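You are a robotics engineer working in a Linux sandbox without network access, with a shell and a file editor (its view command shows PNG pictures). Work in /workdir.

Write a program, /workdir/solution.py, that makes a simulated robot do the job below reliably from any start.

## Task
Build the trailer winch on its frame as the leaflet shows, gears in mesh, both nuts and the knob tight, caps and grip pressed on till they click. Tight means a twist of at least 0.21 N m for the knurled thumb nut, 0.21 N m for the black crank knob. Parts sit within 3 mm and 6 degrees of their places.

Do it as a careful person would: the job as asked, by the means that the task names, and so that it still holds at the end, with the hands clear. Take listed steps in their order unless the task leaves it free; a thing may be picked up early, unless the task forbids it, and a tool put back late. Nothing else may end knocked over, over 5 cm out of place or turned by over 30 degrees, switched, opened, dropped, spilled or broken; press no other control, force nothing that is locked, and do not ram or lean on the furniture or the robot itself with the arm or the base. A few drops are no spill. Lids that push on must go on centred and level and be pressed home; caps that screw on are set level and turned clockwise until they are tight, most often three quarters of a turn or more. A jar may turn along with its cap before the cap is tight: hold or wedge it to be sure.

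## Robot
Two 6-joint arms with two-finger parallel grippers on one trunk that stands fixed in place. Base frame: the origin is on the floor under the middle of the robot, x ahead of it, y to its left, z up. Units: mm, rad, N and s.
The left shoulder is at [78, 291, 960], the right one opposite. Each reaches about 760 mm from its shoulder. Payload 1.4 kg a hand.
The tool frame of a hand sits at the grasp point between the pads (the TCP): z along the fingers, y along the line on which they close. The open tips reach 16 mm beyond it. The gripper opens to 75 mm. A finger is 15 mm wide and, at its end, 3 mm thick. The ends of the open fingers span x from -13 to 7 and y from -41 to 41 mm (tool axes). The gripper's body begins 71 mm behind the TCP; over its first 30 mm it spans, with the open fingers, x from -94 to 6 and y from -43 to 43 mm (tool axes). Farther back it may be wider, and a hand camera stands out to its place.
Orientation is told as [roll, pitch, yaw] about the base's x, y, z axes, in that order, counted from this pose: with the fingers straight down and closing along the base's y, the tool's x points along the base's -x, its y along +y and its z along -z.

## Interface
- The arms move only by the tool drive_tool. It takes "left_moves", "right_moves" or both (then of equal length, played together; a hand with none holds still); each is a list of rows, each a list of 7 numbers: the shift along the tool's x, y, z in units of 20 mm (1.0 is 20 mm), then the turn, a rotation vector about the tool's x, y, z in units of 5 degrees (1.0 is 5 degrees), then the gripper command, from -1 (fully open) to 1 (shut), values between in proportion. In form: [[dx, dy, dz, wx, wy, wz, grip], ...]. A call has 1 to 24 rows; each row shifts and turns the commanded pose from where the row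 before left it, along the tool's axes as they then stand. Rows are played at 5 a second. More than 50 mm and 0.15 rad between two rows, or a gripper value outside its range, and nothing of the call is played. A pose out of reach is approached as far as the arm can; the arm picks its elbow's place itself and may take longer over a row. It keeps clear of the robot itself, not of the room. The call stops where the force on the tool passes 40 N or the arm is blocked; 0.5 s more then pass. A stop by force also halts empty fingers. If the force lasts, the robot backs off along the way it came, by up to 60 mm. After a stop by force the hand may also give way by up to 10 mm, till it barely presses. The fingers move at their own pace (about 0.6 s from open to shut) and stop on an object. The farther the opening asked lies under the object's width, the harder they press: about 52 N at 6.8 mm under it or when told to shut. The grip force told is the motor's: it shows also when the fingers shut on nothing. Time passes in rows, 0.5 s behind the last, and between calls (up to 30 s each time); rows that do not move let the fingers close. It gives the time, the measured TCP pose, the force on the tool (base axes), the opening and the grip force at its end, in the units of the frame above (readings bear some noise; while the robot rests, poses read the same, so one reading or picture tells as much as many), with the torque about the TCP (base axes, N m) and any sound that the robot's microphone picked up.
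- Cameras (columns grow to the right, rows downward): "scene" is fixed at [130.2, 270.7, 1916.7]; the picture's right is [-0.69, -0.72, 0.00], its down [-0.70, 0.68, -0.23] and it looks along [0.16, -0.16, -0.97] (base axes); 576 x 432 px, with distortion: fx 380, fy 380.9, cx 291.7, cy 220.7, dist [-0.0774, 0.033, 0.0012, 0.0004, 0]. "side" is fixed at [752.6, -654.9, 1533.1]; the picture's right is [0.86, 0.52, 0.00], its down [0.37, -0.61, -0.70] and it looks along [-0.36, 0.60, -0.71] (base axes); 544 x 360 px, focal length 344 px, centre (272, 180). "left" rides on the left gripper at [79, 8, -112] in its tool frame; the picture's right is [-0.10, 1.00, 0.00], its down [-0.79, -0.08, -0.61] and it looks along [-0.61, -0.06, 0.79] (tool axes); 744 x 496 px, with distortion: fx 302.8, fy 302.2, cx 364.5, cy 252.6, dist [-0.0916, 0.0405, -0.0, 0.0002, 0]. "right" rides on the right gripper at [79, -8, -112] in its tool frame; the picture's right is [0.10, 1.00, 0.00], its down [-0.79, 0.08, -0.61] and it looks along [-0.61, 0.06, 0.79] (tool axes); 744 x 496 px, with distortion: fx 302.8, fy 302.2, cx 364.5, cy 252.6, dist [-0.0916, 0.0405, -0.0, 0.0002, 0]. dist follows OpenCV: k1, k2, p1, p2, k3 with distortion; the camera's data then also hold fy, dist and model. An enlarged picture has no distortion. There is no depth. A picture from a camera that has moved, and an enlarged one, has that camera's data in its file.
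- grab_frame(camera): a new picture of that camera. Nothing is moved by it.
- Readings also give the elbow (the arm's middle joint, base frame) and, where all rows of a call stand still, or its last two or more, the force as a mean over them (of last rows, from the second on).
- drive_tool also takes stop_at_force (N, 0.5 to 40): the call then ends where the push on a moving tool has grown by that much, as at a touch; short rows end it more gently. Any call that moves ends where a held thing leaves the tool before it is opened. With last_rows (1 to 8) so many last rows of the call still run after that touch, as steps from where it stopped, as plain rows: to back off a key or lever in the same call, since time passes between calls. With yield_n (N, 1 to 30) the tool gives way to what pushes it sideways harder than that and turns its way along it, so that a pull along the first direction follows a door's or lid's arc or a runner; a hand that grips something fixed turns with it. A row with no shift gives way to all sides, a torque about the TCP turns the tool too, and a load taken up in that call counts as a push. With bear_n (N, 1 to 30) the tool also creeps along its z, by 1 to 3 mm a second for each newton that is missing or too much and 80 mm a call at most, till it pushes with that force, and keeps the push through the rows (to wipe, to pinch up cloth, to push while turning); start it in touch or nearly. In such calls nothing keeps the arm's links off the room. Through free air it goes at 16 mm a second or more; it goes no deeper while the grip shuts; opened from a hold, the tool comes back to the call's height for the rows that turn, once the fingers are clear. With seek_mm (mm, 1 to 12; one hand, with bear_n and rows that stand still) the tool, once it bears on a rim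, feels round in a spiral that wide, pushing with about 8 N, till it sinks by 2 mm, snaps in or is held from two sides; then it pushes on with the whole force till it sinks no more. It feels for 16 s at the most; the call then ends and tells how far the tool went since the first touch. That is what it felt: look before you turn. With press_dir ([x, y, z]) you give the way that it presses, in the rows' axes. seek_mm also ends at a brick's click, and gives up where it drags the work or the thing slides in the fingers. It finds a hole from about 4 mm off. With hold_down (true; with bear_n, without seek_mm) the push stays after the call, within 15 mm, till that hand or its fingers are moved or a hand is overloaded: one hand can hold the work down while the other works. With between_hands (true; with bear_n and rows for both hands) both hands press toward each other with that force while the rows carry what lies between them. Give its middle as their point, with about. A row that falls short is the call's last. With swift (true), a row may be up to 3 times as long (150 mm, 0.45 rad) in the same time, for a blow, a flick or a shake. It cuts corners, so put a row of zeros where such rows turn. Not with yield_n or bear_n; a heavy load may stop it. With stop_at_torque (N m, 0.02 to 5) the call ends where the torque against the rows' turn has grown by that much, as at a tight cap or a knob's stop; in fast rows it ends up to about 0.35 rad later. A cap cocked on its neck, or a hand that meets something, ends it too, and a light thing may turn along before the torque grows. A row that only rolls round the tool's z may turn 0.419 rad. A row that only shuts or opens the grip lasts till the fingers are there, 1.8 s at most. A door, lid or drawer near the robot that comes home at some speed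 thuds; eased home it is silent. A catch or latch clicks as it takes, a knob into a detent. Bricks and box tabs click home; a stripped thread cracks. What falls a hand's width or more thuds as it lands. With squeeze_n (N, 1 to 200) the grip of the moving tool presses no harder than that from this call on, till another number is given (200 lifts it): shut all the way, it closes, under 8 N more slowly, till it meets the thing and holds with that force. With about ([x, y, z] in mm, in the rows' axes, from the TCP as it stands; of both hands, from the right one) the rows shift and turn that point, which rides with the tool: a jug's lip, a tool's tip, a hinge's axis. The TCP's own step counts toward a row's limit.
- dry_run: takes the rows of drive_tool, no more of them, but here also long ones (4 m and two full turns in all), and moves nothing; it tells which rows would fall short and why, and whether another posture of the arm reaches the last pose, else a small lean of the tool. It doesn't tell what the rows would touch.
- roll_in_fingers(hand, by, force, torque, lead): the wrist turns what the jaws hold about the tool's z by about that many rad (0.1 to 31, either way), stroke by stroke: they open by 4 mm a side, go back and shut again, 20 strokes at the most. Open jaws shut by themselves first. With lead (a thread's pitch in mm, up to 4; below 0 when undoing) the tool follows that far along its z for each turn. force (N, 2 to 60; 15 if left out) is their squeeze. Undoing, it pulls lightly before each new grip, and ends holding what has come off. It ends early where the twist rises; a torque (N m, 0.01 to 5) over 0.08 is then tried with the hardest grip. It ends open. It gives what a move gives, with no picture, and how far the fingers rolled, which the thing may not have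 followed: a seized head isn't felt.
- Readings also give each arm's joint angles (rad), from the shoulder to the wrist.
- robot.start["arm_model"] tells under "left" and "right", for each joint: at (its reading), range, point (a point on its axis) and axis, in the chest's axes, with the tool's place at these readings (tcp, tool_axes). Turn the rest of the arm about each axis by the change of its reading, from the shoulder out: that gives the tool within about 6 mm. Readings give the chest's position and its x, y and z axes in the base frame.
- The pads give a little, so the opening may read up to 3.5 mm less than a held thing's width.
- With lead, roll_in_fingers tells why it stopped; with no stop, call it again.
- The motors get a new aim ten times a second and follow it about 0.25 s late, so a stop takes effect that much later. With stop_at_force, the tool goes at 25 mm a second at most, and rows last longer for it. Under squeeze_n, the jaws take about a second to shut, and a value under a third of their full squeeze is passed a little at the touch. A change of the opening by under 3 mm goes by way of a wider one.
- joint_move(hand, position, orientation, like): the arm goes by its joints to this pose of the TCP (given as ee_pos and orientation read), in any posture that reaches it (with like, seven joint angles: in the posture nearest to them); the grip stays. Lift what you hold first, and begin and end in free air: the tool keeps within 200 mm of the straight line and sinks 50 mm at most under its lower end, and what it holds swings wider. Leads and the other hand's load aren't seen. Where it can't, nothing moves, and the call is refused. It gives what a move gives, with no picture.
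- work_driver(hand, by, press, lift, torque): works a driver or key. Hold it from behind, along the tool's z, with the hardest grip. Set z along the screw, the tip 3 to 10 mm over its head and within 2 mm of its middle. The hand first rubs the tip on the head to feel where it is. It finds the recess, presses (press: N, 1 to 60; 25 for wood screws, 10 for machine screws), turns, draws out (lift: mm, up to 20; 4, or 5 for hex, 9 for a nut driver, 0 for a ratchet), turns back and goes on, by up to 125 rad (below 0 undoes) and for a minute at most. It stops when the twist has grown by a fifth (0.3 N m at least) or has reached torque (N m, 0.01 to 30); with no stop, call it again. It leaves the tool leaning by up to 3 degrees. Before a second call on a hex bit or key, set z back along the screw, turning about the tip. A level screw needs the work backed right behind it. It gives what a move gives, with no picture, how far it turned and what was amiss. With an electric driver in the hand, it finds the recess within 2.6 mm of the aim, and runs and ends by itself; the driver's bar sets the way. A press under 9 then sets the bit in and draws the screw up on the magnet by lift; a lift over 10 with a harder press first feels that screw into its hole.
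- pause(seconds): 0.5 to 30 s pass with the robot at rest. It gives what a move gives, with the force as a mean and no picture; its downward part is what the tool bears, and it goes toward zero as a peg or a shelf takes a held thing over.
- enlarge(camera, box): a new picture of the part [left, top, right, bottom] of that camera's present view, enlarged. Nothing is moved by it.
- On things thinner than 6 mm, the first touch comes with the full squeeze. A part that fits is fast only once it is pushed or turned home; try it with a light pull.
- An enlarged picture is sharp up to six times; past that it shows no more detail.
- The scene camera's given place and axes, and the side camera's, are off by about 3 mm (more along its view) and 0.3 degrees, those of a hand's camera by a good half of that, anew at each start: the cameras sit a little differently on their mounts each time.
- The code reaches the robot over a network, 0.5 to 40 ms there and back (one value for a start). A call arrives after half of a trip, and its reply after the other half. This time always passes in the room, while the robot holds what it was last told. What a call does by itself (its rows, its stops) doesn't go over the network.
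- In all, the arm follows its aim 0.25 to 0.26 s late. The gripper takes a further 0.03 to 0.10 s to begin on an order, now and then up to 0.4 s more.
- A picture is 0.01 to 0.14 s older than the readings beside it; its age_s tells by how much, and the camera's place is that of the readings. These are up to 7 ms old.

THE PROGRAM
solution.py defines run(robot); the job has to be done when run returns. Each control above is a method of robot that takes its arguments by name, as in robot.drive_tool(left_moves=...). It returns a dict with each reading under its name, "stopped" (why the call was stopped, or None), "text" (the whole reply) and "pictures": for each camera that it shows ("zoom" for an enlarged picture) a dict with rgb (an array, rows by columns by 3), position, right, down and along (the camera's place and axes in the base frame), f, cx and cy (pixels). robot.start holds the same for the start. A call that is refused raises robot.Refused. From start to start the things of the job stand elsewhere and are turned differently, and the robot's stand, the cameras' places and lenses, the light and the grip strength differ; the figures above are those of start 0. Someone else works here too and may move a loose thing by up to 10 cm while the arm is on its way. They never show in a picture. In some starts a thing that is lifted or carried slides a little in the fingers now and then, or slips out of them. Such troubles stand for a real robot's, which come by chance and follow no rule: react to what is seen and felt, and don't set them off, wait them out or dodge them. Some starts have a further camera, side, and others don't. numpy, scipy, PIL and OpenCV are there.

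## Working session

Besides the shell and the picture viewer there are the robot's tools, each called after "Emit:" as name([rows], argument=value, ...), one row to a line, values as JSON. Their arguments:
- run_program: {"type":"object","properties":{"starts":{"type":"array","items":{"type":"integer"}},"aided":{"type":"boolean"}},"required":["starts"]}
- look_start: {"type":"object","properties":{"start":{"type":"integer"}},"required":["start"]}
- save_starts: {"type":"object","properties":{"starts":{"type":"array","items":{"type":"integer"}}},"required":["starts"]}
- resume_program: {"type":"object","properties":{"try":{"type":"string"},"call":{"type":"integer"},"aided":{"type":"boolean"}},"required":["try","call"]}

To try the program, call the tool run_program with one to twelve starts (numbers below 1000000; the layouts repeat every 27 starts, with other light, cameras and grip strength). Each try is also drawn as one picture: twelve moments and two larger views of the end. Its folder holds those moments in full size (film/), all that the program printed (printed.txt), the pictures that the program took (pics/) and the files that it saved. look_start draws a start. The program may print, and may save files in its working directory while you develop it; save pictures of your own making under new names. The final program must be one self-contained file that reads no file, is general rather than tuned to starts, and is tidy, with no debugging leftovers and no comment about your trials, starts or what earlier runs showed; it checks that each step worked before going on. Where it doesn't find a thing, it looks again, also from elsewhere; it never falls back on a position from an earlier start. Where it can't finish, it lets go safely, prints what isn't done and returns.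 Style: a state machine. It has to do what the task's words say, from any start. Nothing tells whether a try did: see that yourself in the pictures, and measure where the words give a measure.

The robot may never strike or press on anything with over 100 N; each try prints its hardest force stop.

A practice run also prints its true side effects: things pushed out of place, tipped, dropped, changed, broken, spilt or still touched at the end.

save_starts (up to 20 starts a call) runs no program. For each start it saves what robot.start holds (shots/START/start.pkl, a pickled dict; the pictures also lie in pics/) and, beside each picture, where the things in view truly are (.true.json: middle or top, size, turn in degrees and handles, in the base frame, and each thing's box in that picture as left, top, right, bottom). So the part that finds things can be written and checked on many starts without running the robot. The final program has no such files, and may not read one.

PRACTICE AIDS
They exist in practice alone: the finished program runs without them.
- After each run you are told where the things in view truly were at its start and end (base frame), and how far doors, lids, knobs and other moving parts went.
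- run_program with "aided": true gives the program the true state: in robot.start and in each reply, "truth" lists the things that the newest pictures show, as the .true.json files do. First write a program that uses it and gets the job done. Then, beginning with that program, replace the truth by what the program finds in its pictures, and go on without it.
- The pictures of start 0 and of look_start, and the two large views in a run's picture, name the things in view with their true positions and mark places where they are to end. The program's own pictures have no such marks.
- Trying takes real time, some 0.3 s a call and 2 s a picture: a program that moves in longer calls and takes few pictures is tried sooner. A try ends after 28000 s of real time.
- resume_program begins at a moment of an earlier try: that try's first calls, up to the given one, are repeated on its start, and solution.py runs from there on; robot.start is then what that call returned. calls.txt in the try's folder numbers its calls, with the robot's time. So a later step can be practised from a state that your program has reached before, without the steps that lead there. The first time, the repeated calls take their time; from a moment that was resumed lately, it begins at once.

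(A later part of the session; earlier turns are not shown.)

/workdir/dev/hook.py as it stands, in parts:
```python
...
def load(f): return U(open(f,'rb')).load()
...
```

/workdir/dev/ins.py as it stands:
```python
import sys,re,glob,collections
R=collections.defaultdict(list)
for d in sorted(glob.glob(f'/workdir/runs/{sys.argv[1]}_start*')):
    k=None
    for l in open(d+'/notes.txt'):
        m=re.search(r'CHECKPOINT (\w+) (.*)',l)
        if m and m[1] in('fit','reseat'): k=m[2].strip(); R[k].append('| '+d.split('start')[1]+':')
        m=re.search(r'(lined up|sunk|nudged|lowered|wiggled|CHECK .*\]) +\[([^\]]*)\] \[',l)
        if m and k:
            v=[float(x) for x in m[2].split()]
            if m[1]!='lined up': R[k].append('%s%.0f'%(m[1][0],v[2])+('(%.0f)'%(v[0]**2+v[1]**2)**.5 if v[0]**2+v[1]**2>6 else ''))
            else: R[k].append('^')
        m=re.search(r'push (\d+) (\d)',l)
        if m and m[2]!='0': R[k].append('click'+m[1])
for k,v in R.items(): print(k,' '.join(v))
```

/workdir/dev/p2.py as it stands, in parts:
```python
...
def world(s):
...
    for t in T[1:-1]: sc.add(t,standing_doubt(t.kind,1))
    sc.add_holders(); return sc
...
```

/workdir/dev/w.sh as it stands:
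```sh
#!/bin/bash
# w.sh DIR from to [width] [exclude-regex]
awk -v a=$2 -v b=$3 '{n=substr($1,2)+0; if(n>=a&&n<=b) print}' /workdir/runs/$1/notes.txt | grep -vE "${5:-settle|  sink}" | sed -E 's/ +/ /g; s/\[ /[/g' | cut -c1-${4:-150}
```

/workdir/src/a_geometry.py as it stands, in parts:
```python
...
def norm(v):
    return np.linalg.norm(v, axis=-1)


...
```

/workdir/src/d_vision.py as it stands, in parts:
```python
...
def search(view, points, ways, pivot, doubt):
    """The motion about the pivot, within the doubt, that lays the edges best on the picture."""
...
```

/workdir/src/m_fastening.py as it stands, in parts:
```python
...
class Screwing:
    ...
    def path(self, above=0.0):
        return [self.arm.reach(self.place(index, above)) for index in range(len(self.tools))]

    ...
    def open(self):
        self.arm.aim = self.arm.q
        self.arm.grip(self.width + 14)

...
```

```bash
cd /workdir; for s in 1 9; do c=$(grep "CHECKPOINT fit grip" runs/023_start$s/notes.txt | head -1 | tr -d '[' | cut -d' ' -f1); echo == $s $c; dev/w.sh 023_start$s $c $((c+42)) 130 "settle|  sink|route|make way|fit \['frame"; done
```

```text
== 1 1274
[1274 2300] fit ['grip'] 229 sup 0.50 odd 0.1 [0.23 0.02 -0.05 0.04 0.2 0.25] 
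[1274 2300] fit ['grip'] 229 sup 0.53 odd 2.8 [-0.05 0.26 -1.2 0.21 5.96 -2.43] wide
[1274 2300] CHECKPOINT fit grip
[1276 2306] vantage right stays 1.16
[1280 2310] fit ['crank'] 172 sup 0.41 odd 7.6 [-1.67 -0.74 0.73 -0.01 -0.22 -0.05] 
[1280 2310] fit ['grip'] 213 sup 0.47 odd 0.1 [-0.01 -0.03 0.07 0.03 -0.05 -0.04] 
[1280 2310] fit ['grip'] 213 sup 0.49 odd 2.1 [-0.26 0.22 -0.67 0.31 5.14 -2.37] wide
[1280 2310] TRUTH crank err [0.24 1.61 -0.33] yaw 0.0 [468.0, -82.0, 882.0] [856.0, 908.0] lean 1.2
[1280 2310] off [-0.33 -4.32 21.99 -0.92 0.14 0.31] sd [0.3 0.58 0.47]
[1283 2312] fit ['crank'] 86 sup 0.58 odd 0.9 [-0.5 -0.13 -0.7 -0.02 0.03 0.24] 
[1283 2312] fit ['grip'] 252 sup 0.68 odd 4.8 [-0.71 -0.41 -1.97 0.06 -0.06 0.25] 
[1283 2312] fit ['grip'] 252 sup 0.68 odd 1.6 [-0.71 -0.41 -1.99 0.09 -0.16 0.24] wide
[1283 2312] TRUTH crank err [1.21 1.59 -0.27] yaw 0.0 [467.0, -82.0, 882.0] [856.0, 908.0] lean 1.2
[1284 2312] fit ['crank'] 144 sup 0.44 odd 5.4 [-0.52 0.63 0.37 -0.07 -0.34 0.07] 
[1284 2312] fit ['grip'] 237 sup 0.50 odd 0.3 [-0.01 -0.05 -0.25 -0.04 -0. 0. ] 
[1284 2312] fit ['grip'] 237 sup 0.52 odd 2.6 [-0.29 0.17 -1.27 0.04 5.59 -2.56] wide
[1284 2312] TRUTH crank err [1.17 1.49 -0.16] yaw -0.0 [467.0, -82.0, 882.0] [856.0, 908.0] lean 1.1
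[1284 2312] off [-0.35 0.75 -2.33 0.75 0.22 0.08] sd [0.2 0.27 0.28]
[1286 2318] drop 0.0
[1286 2318] lined up [-0.43 -0.13 45.59 -0.53 -0.03 0.15] [-0.7 0.1 0.4] 26.0
[1289 2321] sunk [-0.12 0.03 37.28 0.15 0.06 0.34] [-0.9 2.9 0.7] 26.0
[1290 2323] nudged [-4.77 7.3 20.39 2.38 1.15 -0.13] [1.7 -3. -0.2] 26.0
[1292 2324] fit ['crank'] 51 sup 0.17 odd 2.4 [0.32 0.14 -0.22 0. 0.08 0.44] 
[1292 2324] fit ['grip'] 179 sup 0.49 odd 5.3 [0.12 0.78 0.82 0.05 0.05 0.03] 
[1292 2324] fit ['grip'] 179 sup 0.40 odd 2.7 [0.5 1.11 -1.6 1.41 -4.73 -0.21] wide
[1292 2324] TRUTH crank err [5.19 -0.49 -0.22] yaw 5.0 [463.0, -80.0, 882.0] [856.0, 908.0] lean 1.1
[1293 2324] fit ['crank'] 66 sup -0.00 odd 0.1 [-0.1 -0.01 -0.01 0.06 -0.13 -0.05] 
[1293 2324] fit ['grip'] 236 sup 0.50 odd 0.2 [-0.05 -0.01 -0.16 -0.06 -0.06 -0.02] 
[1293 2324] fit ['grip'] 236 sup 0.53 odd 2.7 [0.24 0.15 -1.29 -0.76 -5.59 2.57] wide
[1293 2324] TRUTH crank err [5.18 -0.49 -0.21] yaw 5.0 [463.0, -80.0, 882.0] [856.0, 908.0] lean 1.1
[1293 2324] off [-5.36 7.79 -19.53 2.26 1.3 -0.12] sd [0.29 0.29 0.32]
[1296 2327] fit ['crank'] 66 sup 0.02 odd 0.6 [-0.02 0.29 -0.29 -0.17 -0.16 -0.21] 
[1296 2327] fit ['grip'] 238 sup 0.51 odd 22.2 [-0.05 0.55 0.77 -1.02 -0.12 -0.1 ] 
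[1296 2327] fit ['grip'] 238 sup 0.54 odd 2.8 [0.22 0.49 -0.28 -2.78 -5.43 2.53] wide
[1296 2327] TRUTH crank err [5.2 -2.5 -1.26] yaw 6.0 [463.0, -78.0, 883.0] [858.0, 909.0] lean 1.2
[1296 2327] off [-4.53 12. -15.23 3.92 1.44 -0.11] sd [0.38 0.4 0.4 ]
[1299 2329] fit ['crank'] 72 sup 0.35 odd 0.7 [0.19 0.08 -0.37 0.02 0.03 0.12] 
[1299 2329] fit ['grip'] 218 sup 0.67 odd 36.1 [-0.92 -0.21 -4.13 0.55 0.29 -1.58] 
[1299 2329] fit ['grip'] 218 sup 0.67 odd 7.7 [-1.02 -0.31 -4.03 0.81 2.38 -1.39] wide
[1299 2329] TRUTH crank err [2.09 0.49 -0.21] yaw 1.9 [466.0, -81.0, 882.0] [856.0, 908.0] lean 1.1
[1300 2329] fit ['crank'] 113 sup 0.41 odd 2.0 [-0.31 -0.16 -0.77 0.45 -0.54 0.43] 
[1300 2329] fit ['grip'] 237 sup 0.51 odd 13.5 [-0.03 0.39 0.69 -0.84 -0.07 -0.08] 
[1300 2329] fit ['grip'] 237 sup 0.53 odd 0.2 [0.03 0.48 0.34 -1.05 -1.07 0.4 ] wide
[1300 2329] TRUTH crank err [2.08 0.43 -0.3 ] yaw 1.9 [466.0, -81.0, 882.0] [856.0, 908.0] lean 1.2
[1300 2329] off [-0.82 3.2 -5.46 1. 0.26 0.24] sd [0.18 0.23 0.25]
[1303 2338] drop 0.0
[1303 2338] lined up [0.23 -0.76 45.84 -0.62 -0.21 -0.03] [2.1 -1.6 1. ] 26.0
[1306 2341] sunk [1.05 -1.31 38.39 0.05 -0.01 -0.09] [-1.7 2.5 1.9] 26.0
[1307 2343] nudged [-5.77 8.74 19.16 3.05 1.3 -0.24] [-1.9 0.8 -2.4] 26.0
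[1309 2344] fit ['crank'] 57 sup 0.31 odd 17.5 [0.87 0.36 0.44 -0.03 0.21 1.28] 
[1309 2344] fit ['grip'] 133 sup 0.62 odd 24.4 [-0.6 0.75 -2.57 0.33 0.19 -1.16] 
[1309 2344] fit ['grip'] 133 sup 0.63 odd 4.7 [-0.62 0.75 -2.82 0.92 0.45 -1.24] wide
[1309 2344] TRUTH crank err [4.98 -0.5 -0.23] yaw 4.8 [463.0, -80.0, 882.0] [857.0, 908.0] lean 1.2
[1310 2344] fit ['crank'] 64 sup -0.01 odd 0.1 [-0.07 0.02 -0.04 -0.03 0.01 0.02] 
[1310 2344] fit ['grip'] 238 sup 0.50 odd 9.2 [-0.03 0.32 0.52 -0.68 -0.11 -0.09] 
[1310 2344] fit ['grip'] 238 sup 0.53 odd 2.6 [0.24 0.33 -0.51 -2.03 -5.37 2.51] wide
[1310 2344] TRUTH crank err [4.99 -0.51 -0.27] yaw 4.8 [463.0, -80.0, 882.0] [857.0, 908.0] lean 1.2
[1310 2344] off [-5.96 8.12 -20.8 2.61 1.27 -0.23] sd [0.27 0.27 0.3 ]
[1313 2347] fit ['crank'] 61 sup 0.10 odd 17.7 [-1.3 -1.1 0.75 0.27 -0.39 -0.8 ] 
[1313 2347] fit ['grip'] 236 sup 0.51 odd 47.5 [-0. 0.78 1.21 -1.33 -0.12 -0.07] 
[1313 2347] fit ['grip'] 236 sup 0.55 odd 3.1 [0.27 0.59 0.18 -3.72 -5.39 2.66] wide
[1313 2347] fit ['grip'] 235 sup 0.52 odd 1.3 [-0.15 0.15 0.59 0.99 1.11 -0.63] 
[1313 2347] TRUTH crank err [4.99 -2.51 -2.27] yaw 5.8 [463.0, -78.0, 884.0] [858.0, 909.0] lean 1.2
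[1313 2347] off [-3.6 9.52 -15.68 1.75 1.25 -4.85] sd [0.45 0.59 0.48]
[1316 2350] fit ['crank'] 55 sup 0.20 odd 11.1 [-0.7 -0.16 2.95 -0. -0.13 -0.31] 
[1316 2350] fit ['grip'] 185 sup 0.49 odd 5.9 [1.31 0.47 0.65 0.26 0.03 -0.6 ] 
[1316 2350] fit ['grip'] 185 sup 0.63 odd 1.3 [1.85 -1.88 0.52 0.18 0.13 -0.59] wide
[1316 2350] fit ['grip'] 153 sup 0.65 odd 0.0 [0. -0.01 0.14 0.03 0.11 -0.01] 
[1316 2350] TRUTH crank err [4.99 -2.51 -2.26] yaw 4.8 [463.0, -78.0, 884.0] [858.0, 909.0] lean 1.2
== 9 1038
[1038 1691] fit ['grip'] 224 sup 0.54 odd 1.8 [-0.04 -0.27 -0.95 1.02 0.1 -0.01] 
[1038 1691] fit ['grip'] 224 sup 0.55 odd 1.4 [-0.24 -0.35 -1.33 0.35 3.62 -2.39] wide
[1038 1691] CHECKPOINT fit grip
[1041 1699] vantage left moves 0.89
[1045 1705] fit ['crank'] 452 sup 0.50 odd 3.7 [-0.62 -0.94 -0.26 -0.19 -0.05 -0.05] 
[1045 1705] fit ['grip'] 223 sup 0.52 odd 0.2 [-0.01 -0.01 -0.14 0.17 0.07 0. ] 
[1045 1705] fit ['grip'] 223 sup 0.52 odd 1.3 [-0.22 -0.1 -0.5 -0.53 3.66 -2.4 ] wide
[1045 1705] TRUTH crank err [3.02 0.49 -0.1 ] yaw 0.3 [466.0, 69.0, 882.0] [856.0, 908.0] lean 1.1
[1045 1705] off [-0.97 3.37 16.35 -0.17 1.21 -0.03] sd [0.48 0.28 0.44]
[1048 1707] fit ['crank'] 154 sup 0.49 odd 10.0 [-1.44 1.75 2.24 -0.03 -0.32 -0.13] 
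[1048 1707] fit ['grip'] 193 sup 0.65 odd 29.2 [-0.32 -2.12 -1.63 0.23 0.48 0.98] 
[1048 1707] fit ['grip'] 193 sup 0.65 odd 3.2 [-0.4 -2.2 -1.14 0.42 1.87 0.42] wide
[1048 1707] TRUTH crank err [2.71 0.14 0.46] yaw 0.2 [466.0, 69.0, 882.0] [856.0, 908.0] lean 0.9
[1049 1707] fit ['crank'] 446 sup 0.52 odd 27.3 [-1.51 -0.46 1. -0.5 0.17 0.19] 
[1049 1707] fit ['grip'] 240 sup 0.54 odd 2.2 [-0.02 0.05 -0.64 0.37 0.11 -0.04] 
[1049 1707] fit ['grip'] 240 sup 0.54 odd 1.8 [-0.25 -0.03 -1.11 -0.43 4.17 -2.79] wide
[1049 1707] TRUTH crank err [2.85 -0.13 0.28] yaw 0.2 [466.0, 69.0, 882.0] [856.0, 908.0] lean 1.0
[1049 1707] off [0.1 1.97 1.4 0. 0.35 0.45] sd [0.22 0.22 0.2 ]
[1053 1718] drop 0.0
[1053 1718] lined up [0.14 0.28 43.56 0.37 -0.42 -0.03] [-1.2 -0.5 -1.2] 26.1
[1055 1720] sunk [-0.75 0.41 37.05 0.14 0.27 -0.07] [0.3 -1.1 0.4] 26.1
[1056 1722] nudged [-6.23 2.63 26.77 0.15 1.7 0.2 ] [2.8 2.8 0.8] 26.1
[1058 1723] fit ['crank'] 124 sup -0.01 odd 0.8 [-0.22 0.05 -0.18 0. 0.11 -0.04] 
[1058 1723] fit ['grip'] 208 sup 0.63 odd 10.3 [0.56 -0.77 -0.95 0.22 0.45 0.53] 
[1058 1723] fit ['grip'] 208 sup 0.63 odd 0.6 [0.57 -0.77 -0.87 0.28 0.19 0.66] wide
[1058 1723] TRUTH crank err [4.79 -0.15 0.37] yaw 3.2 [464.0, 69.0, 882.0] [856.0, 908.0] lean 1.0
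[1059 1723] fit ['crank'] 327 sup 0.05 odd 7.6 [0.29 -0.6 -0.09 0.31 0.21 -0.24] 
[1059 1723] fit ['grip'] 236 sup 0.55 odd 2.5 [-0.04 0.04 -0.69 0.32 0.15 -0.03] 
[1059 1723] fit ['grip'] 236 sup 0.56 odd 2.1 [-0.27 -0.08 -1.27 -0.62 4.43 -2.95] wide
[1059 1723] TRUTH crank err [4.78 -0.16 0.39] yaw 3.2 [464.0, 69.0, 882.0] [856.0, 908.0] lean 1.0
[1059 1723] off [-5.72 2.13 -13.97 0.19 1.54 0.23] sd [0.24 0.29 0.25]
[1062 1726] fit ['crank'] 450 sup 0.47 odd 110.0 [0.62 -1.61 0.29 -0.82 -1.36 1.84] 
[1062 1726] fit ['grip'] 227 sup 0.51 odd 1.1 [-0.03 0.07 -0.33 0.28 0.1 -0.04] 
[1062 1726] fit ['grip'] 227 sup 0.51 odd 1.2 [-0.23 0.02 -0.61 -0.17 3.54 -2.35] wide
[1062 1726] TRUTH crank err [4.62 -0.3 0.18] yaw 1.7 [464.0, 69.0, 882.0] [856.0, 908.0] lean 1.1
[1062 1726] off [0.66 -1.41 10.76 -0.27 0.18 0.85] sd [0.27 0.21 0.27]
[1065 1728] fit ['crank'] 167 sup 0.01 odd 2.8 [0.28 0.34 -0.35 0.37 -0.05 -0.05] 
[1065 1728] fit ['grip'] 189 sup 0.64 odd 3.2 [0.04 -0.52 0.62 0.1 0.24 0.31] 
[1065 1728] fit ['grip'] 189 sup 0.64 odd 0.2 [0.04 -0.54 0.73 0.03 0.34 0.28] wide
[1065 1728] TRUTH crank err [4.61 -0.34 0.19] yaw 1.7 [464.0, 69.0, 882.0] [856.0, 908.0] lean 1.1
[1066 1728] fit ['crank'] 444 sup 0.12 odd 34.4 [0.79 -1.19 -0.01 0.09 0.02 0.25] 
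[1066 1728] fit ['grip'] 232 sup 0.51 odd 0.9 [-0.04 0.05 -0.33 0.23 0.1 0. ] 
[1066 1728] fit ['grip'] 232 sup 0.51 odd 1.1 [-0.23 0.01 -0.59 -0.21 3.43 -2.22] wide
[1066 1728] TRUTH crank err [4.61 -0.34 0.19] yaw 1.7 [464.0, 69.0, 882.0] [856.0, 908.0] lean 1.1
[1066 1728] off [0.15 1.08 6.59 -0.05 -0.36 0.2 ] sd [0.26 0.27 0.25]
[1072 1746] drop 0.0
[1072 1746] lined up [1.15 0.05 44.56 0.11 -0.58 0.01] [3.1 2.6 0.3] 26.1
[1075 1748] sunk [0.26 -0.1 39.98 -0.02 -0. -0.1 ] [-1.6 -1.9 1.8] 26.1
[1076 1750] nudged [-0.12 0.48 40.11 -0.13 -0.11 0.07] [2.2 0.7 4.1] 26.1
[1078 1751] fit ['crank'] 152 sup 0.01 odd 0.6 [-0.16 0.07 -0.07 -0.03 0.31 0.26] 
[1078 1751] fit ['grip'] 195 sup 0.66 odd 1.9 [0. -0.05 -0.54 0.06 0.34 0.41] 
[1078 1751] fit ['grip'] 195 sup 0.66 odd 0.2 [0.01 -0.04 -0.56 0.14 0.14 0.51] wide
[1078 1751] TRUTH crank err [4.6 -0.34 0.2 ] yaw 1.7 [464.0, 69.0, 882.0] [855.0, 908.0] lean 1.1
[1079 1751] fit ['crank'] 442 sup 0.49 odd 96.0 [1.38 -1.81 0.6 -0.53 -0.9 0.98] 
[1079 1751] fit ['grip'] 239 sup 0.55 odd 0.7 [-0.06 0.03 -0.31 0.15 0.06 -0.03] 
[1079 1751] fit ['grip'] 239 sup 0.55 odd 1.3 [-0.25 -0.04 -0.67 -0.47 3.58 -2.41] wide
[1079 1751] TRUTH crank err [4.33 -0.35 -0.11] yaw 1.5 [464.0, 69.0, 882.0] [855.0, 908.0] lean 1.2
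[1079 1751] off [1.22 -1.17 1.19 -0.26 -0.24 0.36] sd [0.23 0.19 0.23]
[1080 1753] lowered [2.94 -0.05 41.26 -0.09 -1.45 -0.04] [2.6 0.3 4.5] 26.1
```

```bash
cd /workdir; head -c 900 runs/023_start0/calls.txt; echo; sed -n 200,203p runs/023_start0/calls.txt | cut -c1-400; wc -l runs/023_start0/calls.txt; ls runs/023_start0/pics | wc -l; python3 - <<'E'
import pickle,collections
for s in (14,19,25):
    L=pickle.load(open(f'/workdir/runs/023_start{s}/log.pkl','rb'))
    for i,(n,k,r) in enumerate(L):
        if r.get('stopped') and 'left the tool' in r['stopped'] or 'thud' in r['text']:
            h='left' if 'left_moves' in k else 'right'
            print(s,i+1,n,h,r.get('stopped'),L[i-1][2].get(h+'_ee_pos'),r[h+'_ee_pos'],r['time_s'], 'thud' in r['text'])
L=pickle.load(open(f'/workdir/runs/023_start0/log.pkl','rb'))
print(collections.Counter(n for n,k,r in L))
E
df -h /workdir | tail -1
```

```text
1 4.7 s drive_tool
2 8.1 s drive_tool
3 8.1 s grab_frame
4 8.1 s enlarge
5 8.1 s enlarge
6 8.2 s enlarge
7 8.2 s enlarge
8 8.2 s enlarge
9 8.2 s enlarge
10 8.2 s enlarge
11 8.2 s enlarge
12 8.2 s enlarge
13 8.2 s enlarge
14 8.2 s enlarge
15 8.2 s enlarge
16 8.3 s enlarge
17 35.5 s drive_tool
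18 37.4 s drive_tool
19 38.4 s pause
20 39.5 s pause
21 39.5 s enlarge
22 39.6 s grab_frame
23 42.7 s drive_tool
24 43.7 s pause
25 43.8 s grab_frame
26 47.1 s drive_tool
27 48.1 s pause
28 48.1 s grab_frame
29 54.4 s drive_tool
30 55.1 s drive_tool
31 56.2 s pause
32 56.2 s enlarge
33 56.3 s grab_frame
34 59.5 s drive_tool
35 60.5 s pause
36 60.5 s grab_frame
37 63.8 s drive_tool
38 64.8 s pause
39 64.8 s grab_frame
40 75.1 s drive_tool
41 76.1 s pause
42 76.1 s enlarge
43 77.5 s drive_tool
44 78.5 s pause
45 78.5 s enlarge
46 81.3 s drive_tool
47 82.2 s drive_tool
48 84.0 s drive_tool
49 85.7 s dri
200 303.4 s pause
201 304.4 s pause
202 304.4 s enlarge
203 307.0 s drive_tool
1106 runs/023_start0/calls.txt
446
14 89 drive_tool left stopped in row 11 (left hand): the held thing left the tool; the commanded pose is now the measured one None [589.4, 267.3, 940.5] 143.5 False
14 809 drive_tool left stopped in row 1 (left hand): the held thing left the tool; the commanded pose is now the measured one [511.7, -8.5, 877.0] [511.4, -9.0, 878.0] 1350.0 False
19 341 drive_tool right stopped in row 13 (right hand): the held thing left the tool; the commanded pose is now the measured one [461.4, 145.2, 826.0] [462.4, 144.3, 893.6] 516.9 False
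25 278 drive_tool left stopped in row 7 (left hand): the held thing left the tool; the commanded pose is now the measured one None [351.6, 28.2, 812.2] 438.6 False
25 499 drive_tool left stopped in row 4 (left hand): the held thing left the tool; the commanded pose is now the measured one None [471.6, 108.2, 871.3] 757.7 False
25 803 drive_tool left stopped in row 6 (left hand): the held thing left the tool; the commanded pose is now the measured one [471.3, -2.3, 874.1] [471.7, -6.6, 880.8] 1408.0 False
25 1014 drive_tool left stopped in row 19 (right hand): the held thing left the tool; the commanded pose is now the measured one [471.6, 73.6, 902.2] [468.2, 71.4, 900.7] 1755.5 False
Counter({'drive_tool': 688, 'enlarge': 206, 'pause': 181, 'dry_run': 15, 'grab_frame': 13, 'joint_move': 3})
/dev/vda        252G   15G   67G  18% /
```

```bash
cd /workdir; cat dev/rp.py dev/p2.py; cat dev/q7.py | head -40; grep -n "CHECKPOINT\|MISHAP" runs/023_start4/notes.txt | sed -n 24,40p | cut -c1-120; grep "TRUTH pawl" runs/023_start4/notes.txt | head -3
```

```text
"""Replay helpers: pictures of a run by call number."""
import sys; sys.path[:0]=['/workdir/src','/workdir/dev']
import pickle,glob,json,hook,a_geometry
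a_geometry.note=lambda *a:None; a_geometry.show=lambda *a:None
from n_main import *
from PIL import Image
class Run:
    def __init__(s,name,first=0):
        s.dir='/workdir/runs/'+name; s.L=pickle.load(open(s.dir+'/log.pkl','rb')); s.first=first
        J=sorted((f for f in glob.glob(s.dir+'/pics/*.json') if 'true' not in f and '/000_' not in f),key=lambda f:int(f.split('/')[-1].split('_')[0]))
        s.files=dict(zip([i+1+first for i,(n,k,r) in enumerate(s.L) if n in('enlarge','grab_frame')],J))
    def call(s,c): return s.L[c-1-s.first]
    def pic(s,c):
        d=json.load(open(s.files[c])); d['rgb']=np.array(Image.open(s.files[c][:-4]+'png').convert('RGB')); return d
    def state(s,c): return hook.load(s.dir+'/ck/%04d.pkl'%c)[0]
    def view(s,scene,c):
        arm=scene.arms[s.call(c)[1]['camera']=='right']; v=View(s.pic(c)); arm.observe(v.camera@inv(arm.mount)); v.eye,v.mount=arm.eye,arm.mount
        for k in range(c,s.first,-1):
            if 'left_ee_pos' in s.call(k)[2]: arm.width=s.call(k)[2][arm.hand+'_grip_width']; arm.partner.read(s.call(k)[2]); break
        v.screens=[t for t in scene.screens() if t.kind!='palm' or norm(t.at-arm.at)>1]; return arm,scene.aimed(v)
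import sys; sys.path[:0]=['/workdir/src','/workdir/dev']
import hook,pickle,time,a_geometry,types
a_geometry.note=lambda *a:0
from n_main import *
def world(s):
    r=types.SimpleNamespace(start=pickle.load(open(f'/workdir/shots/{s}/start.pkl','rb'))); sc=Scene(r)
    T,sc.corners=pickle.load(open(f'/workdir/dev/worlds/world{s}.pkl','rb')); sc.leaflet=T[0]
    for t in T[1:-1]: sc.add(t,standing_doubt(t.kind,1))
    sc.add_holders(); return sc
if __name__=='__main__':
  for s in sys.argv[1:]:
    sc=world(s); done=[]; out=[]; t0=time.time()
    for st in STEPS:
        th=min((t for t in sc.all(st.kind) if t not in done),key=lambda t:norm(t.at-seat_of(sc,st)[:3,3])); done.append(th); o=st.kind
        for k in range(3):
            m=plan_step(sc,st,th); o+=' %s%.0f/%.1f'%(m.grasp.arm.hand[0],m.grasp.tilt/DEG,m.cost)
            if m.final: o+=' d%.0f'%drop_height(m.target@m.grasp.tool,m.grasp.width,neighbours(sc,m.target[:3,3],th),st.depth)[0]
            if m.cost==np.inf: o+=str(th.at[:2].round())
            th.carrier=None; th.local=m.target
            if m.final: break
        if st.fix=='screw': o+=' S'+str([(len(r)*8-8,round(180-lean_of(r[0])/DEG)) if (r:=plan_strokes(sc,a,st,th)) else 0 for a in sc.arms])
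        if st.fix=='press': a,t=plan_press(sc,th); o+=' P%s%.0f'%(a.hand[0],180-lean_of(t)/DEG)
        out.append(o)
    print(s,'frame',sc.one('frame').at[:2].round(),round(yaw_of(sc.one('frame').pose)/DEG),'%.0fs'%(time.time()-t0),' | '.join(out),flush=True)
from rp import *
np.set_printoptions(precision=1)
r=Run('023_start4')
for c in (191,195,226,230,234,318,323):
    sc=r.state(186).scene; sh=sc.one('shaft'); sh.local=sh.local@pose(axes=rz(-12*DEG))
    arm,v=r.view(sc,c); T=[t for t in sc.things if t.kind!='rack']
    pts,ways,own=v.edges_of(T,v.screens); pv,_=sight_floor(v,pts)
    car=adjoint(inv(pv)@v.camera); D=car@spread(4,4,4,.02,.02,.02)@car.T
    f=align(v,pts,ways,pv,D,search(v,pts,ways,pv,D)); f=align(v,pts,ways,pv,D*9,f.step)
    M=inv(pv@nudge(f.step)@inv(pv)); fr=arm.frames(arm.q); tw=np.r_[apply(M,arm.at)-arm.at,rotvec(M)]
    print(c,np.round(arm.q,2).tolist(),{T[i].kind for i in own},'sup %.2f'%f.support,'tcp moves',tw[:3],'rot',tw[3:]/DEG,'sd',np.sqrt(np.diag(f.spread))[3:]/DEG,'dq',np.linalg.solve(jacobian(fr,arm.at),tw)/DEG)
378:[191 282] CHECKPOINT fetch shaft
390:[197 292] MISHAP Stopped('stopped in row 2 (right hand): the force on the tool passed its limit at 40 N (the reading
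391:[197 292] CHECKPOINT recover shaft
392:[201 299] CHECKPOINT survey shaft
407:[220 312] CHECKPOINT choose shaft
427:[226 327] CHECKPOINT fetch shaft
453:[245 359] CHECKPOINT fit shaft
496:[270 396] CHECKPOINT inspect shaft
504:[273 396] CHECKPOINT tick_off shaft
505:[273 396] CHECKPOINT choose ring
506:[273 396] CHECKPOINT fetch ring
525:[287 419] CHECKPOINT fit ring
568:[312 465] CHECKPOINT inspect ring
576:[315 466] CHECKPOINT tick_off ring
577:[315 466] CHECKPOINT choose pawl
578:[315 466] CHECKPOINT fetch pawl
607:[337 510] MISHAP Lost('the fingers missed the pawl')
[318 473]      TRUTH pawl err [ 8.09  5.46 -0.06] yaw 0.0 [713.0, -199.0, 745.0] [740.0, 750.0] lean 0.0
[323 477]      TRUTH pawl err [ 7.09  4.46 -0.06] yaw -2.0 [714.0, -198.0, 745.0] [740.0, 750.0] lean 0.0
[324 477]      TRUTH pawl err [14.04 10.2   1.1 ] yaw 0.9 [714.0, -198.0, 745.0] [740.0, 750.0] lean 0.0
```

```bash
cd /workdir; ls dev/worlds | wc -l; python3 - <<'E'
import sys; sys.path[:0]=['/workdir/src','/workdir/dev']
from p2 import *
for s in range(27):
    sc=world(s); o=[]
    for t in sc.things:
        d=min(norm(t.at[:2]-a.foot[:2,3]) for a in sc.arms)
        if d>645 and t.kind not in('rack','stand','block'): o.append('%s %.0f'%(t.kind,d))
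    print(s,', '.join(o))
E
```

```text
9Traceback (most recent call last):
  File "<stdin>", line 4, in <module>
  File "/workdir/dev/p2.py", line 7, in world
    T,sc.corners=pickle.load(open(f'/workdir/dev/worlds/world{s}.pkl','rb')); sc.leaflet=T[0]
                             ~~~~^^^^^^^^^^^^^^^^^^^^^^^^^^^^^^^^^^^^^^^^^^
FileNotFoundError: [Errno 2] No such file or directory: '/workdir/dev/worlds/world0.pkl'
```

```bash
cd /workdir; ls dev/worlds; ls shots | tr '\n' ' '; ls shots/18/pics; python3 - <<'E'
import json,glob,numpy as np
for s in range(27):
    T={}
    for f in glob.glob(f'/workdir/shots/{s}/pics/*.true.json'):
        d=json.load(open(f)); d=d if isinstance(d,list) else d.get('things',d)
        for g in d:
            if 'centre' in g: T[(g['name'],tuple(g['centre']))]=g
    o=[]
    for (n,c),g in T.items():
        d=min(np.hypot(c[0]-60,c[1]-y) for y in(300,-300))
        if d>650 and 'leaflet' not in n and 'bench' not in n: o.append('%s %.0f'%(n[-12:],d))
    print(s,len(T),', '.join(o))
E
```

```text
world12.pkl
world14.pkl
world18.pkl
world19.pkl
world2.pkl
world25.pkl
world5.pkl
world8.pkl
world9.pkl
0 1 10 11 12 13 14 15 16 17 18 19 2 20 21 22 23 24 25 26 27 28 29 3 30 31 32 33 34 35 36 37 38 39 4 5 6 7 8 9 000_left.json
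000_left.png
000_left.true.json
000_right.json
000_right.png
000_right.true.json
000_scene.json
000_scene.png
000_scene.true.json
000_side.json
000_side.png
000_side.true.json
0 16 
1 16 
2 16 
3 16 
4 16 red pawl 661
5 16 spacer tube 664
6 16 
7 16 
8 16 drum cheek 670
9 16 ed thumb nut 697
10 16 
11 16 
12 16 ratchet ring 683, ed thumb nut 656
13 16 
14 16 ratchet ring 693
15 16 
16 16 
17 16 
18 16 winch crank 749, k crank knob 708
19 16 bronze bush 698, ed thumb nut 684
20 16 
21 16 
22 16 
23 16 spacer tube 650, spacer tube 650
24 16 drum cheek 658, pinion shaft 660
25 16 drum cheek 683, spacer tube 672
26 16 pinion shaft 663, red pawl 653, low pawl cap 665
```

```bash
cd /workdir; cat runs/02[0-3]_*/notes.txt | grep REPLY | sed -E 's/^\[[0-9]+ [0-9]+\] +REPLY //; s/[0-9.-]+/N/g; s/left|right/H/g' | sort | uniq -c | sort -rn | cut -c1-420 | head -24; dev/w.sh 023_start18 990 1010 140 "fit \[|TRUTH|route" | head -20
```

```text
    144 stopped in row N (H hand): the torque grew by the amount asked; the commanded pose is now the measured one
     57 every row is in reach
     36 stops so far: N, the hardest at N N
     21 heard: snap
     11 stopped in row N (H hand): the held thing H the tool; the commanded pose is now the measured one
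      3 stopped in row N (H hand): the force on the tool passed its limit at N N (the readings are from after the stop); the commanded pose is now the measured one
      3 heard: thud
      3 H hand out of reach, approached as far as the arm can: row N (row N: joint N at its end (N is at the shoulder); short by N mm and N rad)
      1 stops so far: N, the hardest at N N stopped in row N (H hand): the force on the tool passed its limit at N N (the readings are from after the stop); the commanded pose is now the measured one
      1 stopped in row N (H hand): the force on the tool changed by as much as was asked; the commanded pose now lies on the row's line, as far along as the tool got
      1 stopped in row N (H hand): the arm was blocked; the commanded pose is now the measured one
      1 stopped (H hand): the force on the tool passed its limit at N N (the readings are from after the stop); the commanded pose is now the measured one
[1002 1354] find knob [0.54]
[1002 1354] find nut [0.55 0.51]
[1002 1354] find grip [0.48 0.06]
[1002 1354] missing []
[1002 1354] CHECKPOINT choose knob
[1002 1354] CHECKPOINT fetch knob
[1002 1354] plan knob take inf put 0.4 direct inf
[1002 1354] -> left tilt -20 cost inf True heading 45 150 [778.56 -229.46 740. ] [517.97 79.42 868.33]
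[1002 1354] MISHAP Lost('the knob is out of reach')
[1002 1354] CHECKPOINT recover knob
[1004 1360] CHECKPOINT survey knob
```

```bash
cd /workdir; python3 dev/ins.py 023 2>&1 | grep -i "^ring\|^bush\|^crank\| ring\| bush\| crank" | cut -c1-260 | head -34
```

```text
ring | 0: ^ s98 l90 l24 C0 | 1: ^ s99 l87 l19 C-0 | 14: ^ s100 l87(3) l29 C-0 | 18: ^ s100 l83 l-1 C-1 | 19: ^ s101 ^ s101 l93 l73(16) w70(7) w64(6) w55(5) ^ s101 l93 l42(6) w43(6) w32 C10 | 19: | 19: | 19: | 19: | 25: ^ s98 l93 l17 C0 | 4: ^ s100 l90 l7 C1 | 
bush | 0: ^ s41 l33 l2 C0 | 1: ^ s37 l25 l1 C0 | 14: ^ s41 n32(7) ^ s40 l31 l0 C0 | 18: ^ s42 n34(5) ^ s41 l28 l1 C0 | 25: ^ s38 l28 l0 C0 | 3: ^ s38 l30 l0 C0 | 9: ^ s40 l30 l1 C0
crank | 0: ^ s17 l-2(3) C-0 | 1: ^ s11 l2 C-1 | 14: ^ s17 l-4 C-0 | 18: ^ s15 l6 w4 w4 w2 C6 | 18: ^ s17 n12 l1 C-0 | 25: ^ s16 l6 w5 w-1 C-0 | 3: ^ s14 l0 C-0 | 9: ^ s16 l-2 C-0
```

```bash
cd /workdir; python3 - <<'E'
import glob,re,collections
out=collections.defaultdict(list)
for f in sorted(glob.glob('runs/023_*/notes.txt')):
    on=False
    for l in open(f):
        if 'CHECKPOINT inspect' in l: on=True; S={}; kind=l.split('inspect ')[1].strip()
        elif on and ' fit [' in l:
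            m=re.search(r'^\[(\d+).*\] (\d+) sup (\S+)',l); S[m[1]]=(int(m[2]),max(float(m[3]),S.get(m[1],(0,-1))[1]))
        elif on and 'CHECK ' in l:
            on=False; out[kind].append('/'.join('%d:%.0f'%(n,100*s) for n,s in S.values())+('' if 'True' in l else '!'))
for k,v in out.items(): print(k,' '.join(v))
E
```

```text
washer 231:62/229:55 249:61/188:48 231:62/233:57 233:59/173:49 233:65/165:47 236:61/190:50 237:60/229:49 235:61/190:46 231:63/184:52 250:61/187:49 233:62/144:51 250:62/189:52 233:62/164:54 250:62/191:50 231:60/229:56 251:61/185:48 231:58/243:59 249:60/172:49 231:56/229:56 249:60/187:42
drum 1192:42/1737:35 1234:41/1498:34 330:3/1454:-0! 1473:40/1302:36 1435:40/1616:35 1247:45/1693:35 1342:43/1523:33 1356:39/1692:34 1458:38/1218:35 1483:41/1477:36 1438:40/1498:31
cheek 679:48/579:49 635:41/595:49 647:44/600:50 643:49/586:47 689:45/575:47 614:46/580:46 682:48/585:46 686:49/601:47 638:42/590:49 653:48/591:47
shaft 744:39/558:34 803:35/544:19 682:37/600:19 778:36/593:35 592:40/489:33 796:18/466:31 808:35/585:30 722:37/553:32 717:35/364:18 827:38/630:36
ring 234:41/338:33 194:42/303:31 45:43/426:36 308:33 146:37/55:34 189:41/371:31 327:38/389:27 235:42/336:28
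pawl 234:47/113:48 237:44/79:37 237:50/182:47 232:47/115:39 233:42/169:40 235:48/109:38 234:41/192:44
yellow cap 106:55/103:57 109:64/100:58 121:63/104:60 123:59/113:59 110:55/104:50 111:60/104:57 119:53/104:47
tube 225:52/138:45 309:42/311:36 244:48/161:35 275:39/291:44 316:49/159:45 283:38/291:45 274:51/141:45 311:37/276:42 248:54/139:46 275:36/270:48 245:50/105:44 267:44/306:42 224:51/138:41 272:53/321:50
plate 377:54/707:43 352:54/694:53 369:56/696:53 383:51/711:54 297:52/615:45 374:56/701:48 382:46/705:53
bush 163:62/190:52 161:52/132:44 160:59/132:47 163:58/133:47 220:57/188:46 178:55/181:50 160:46/177:51
nut 201:45/229:36 235:34/228:39 216:38/212:38 236:40/240:37 186:39/227:40 217:39/228:42 271:34/239:22 239:32/228:35 232:38/231:41 216:40/225:40 231:40/231:38 233:44/227:34
blue cap 112:60/105:54 156:50/144:39 158:58/142:39 160:54/143:44 158:46/146:38 149:47/152:50 157:56/144:43
crank 444:46/612:50 524:48/540:51 388:39/652:44 484:38/699:51 367:36/643:45 528:44/637:43 550:44/713:48 430:57/623:49
knob 340:45/383:41 319:43/325:51 331:43/325:56 344:41/317:50 298:47/325:57 302:47/329:58
grip 145:37/329:55 307:11/298:12! 304:56/310:61 300:54/290:52 281:54/315:56 277:54/315:57 307:7/307:6!
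```

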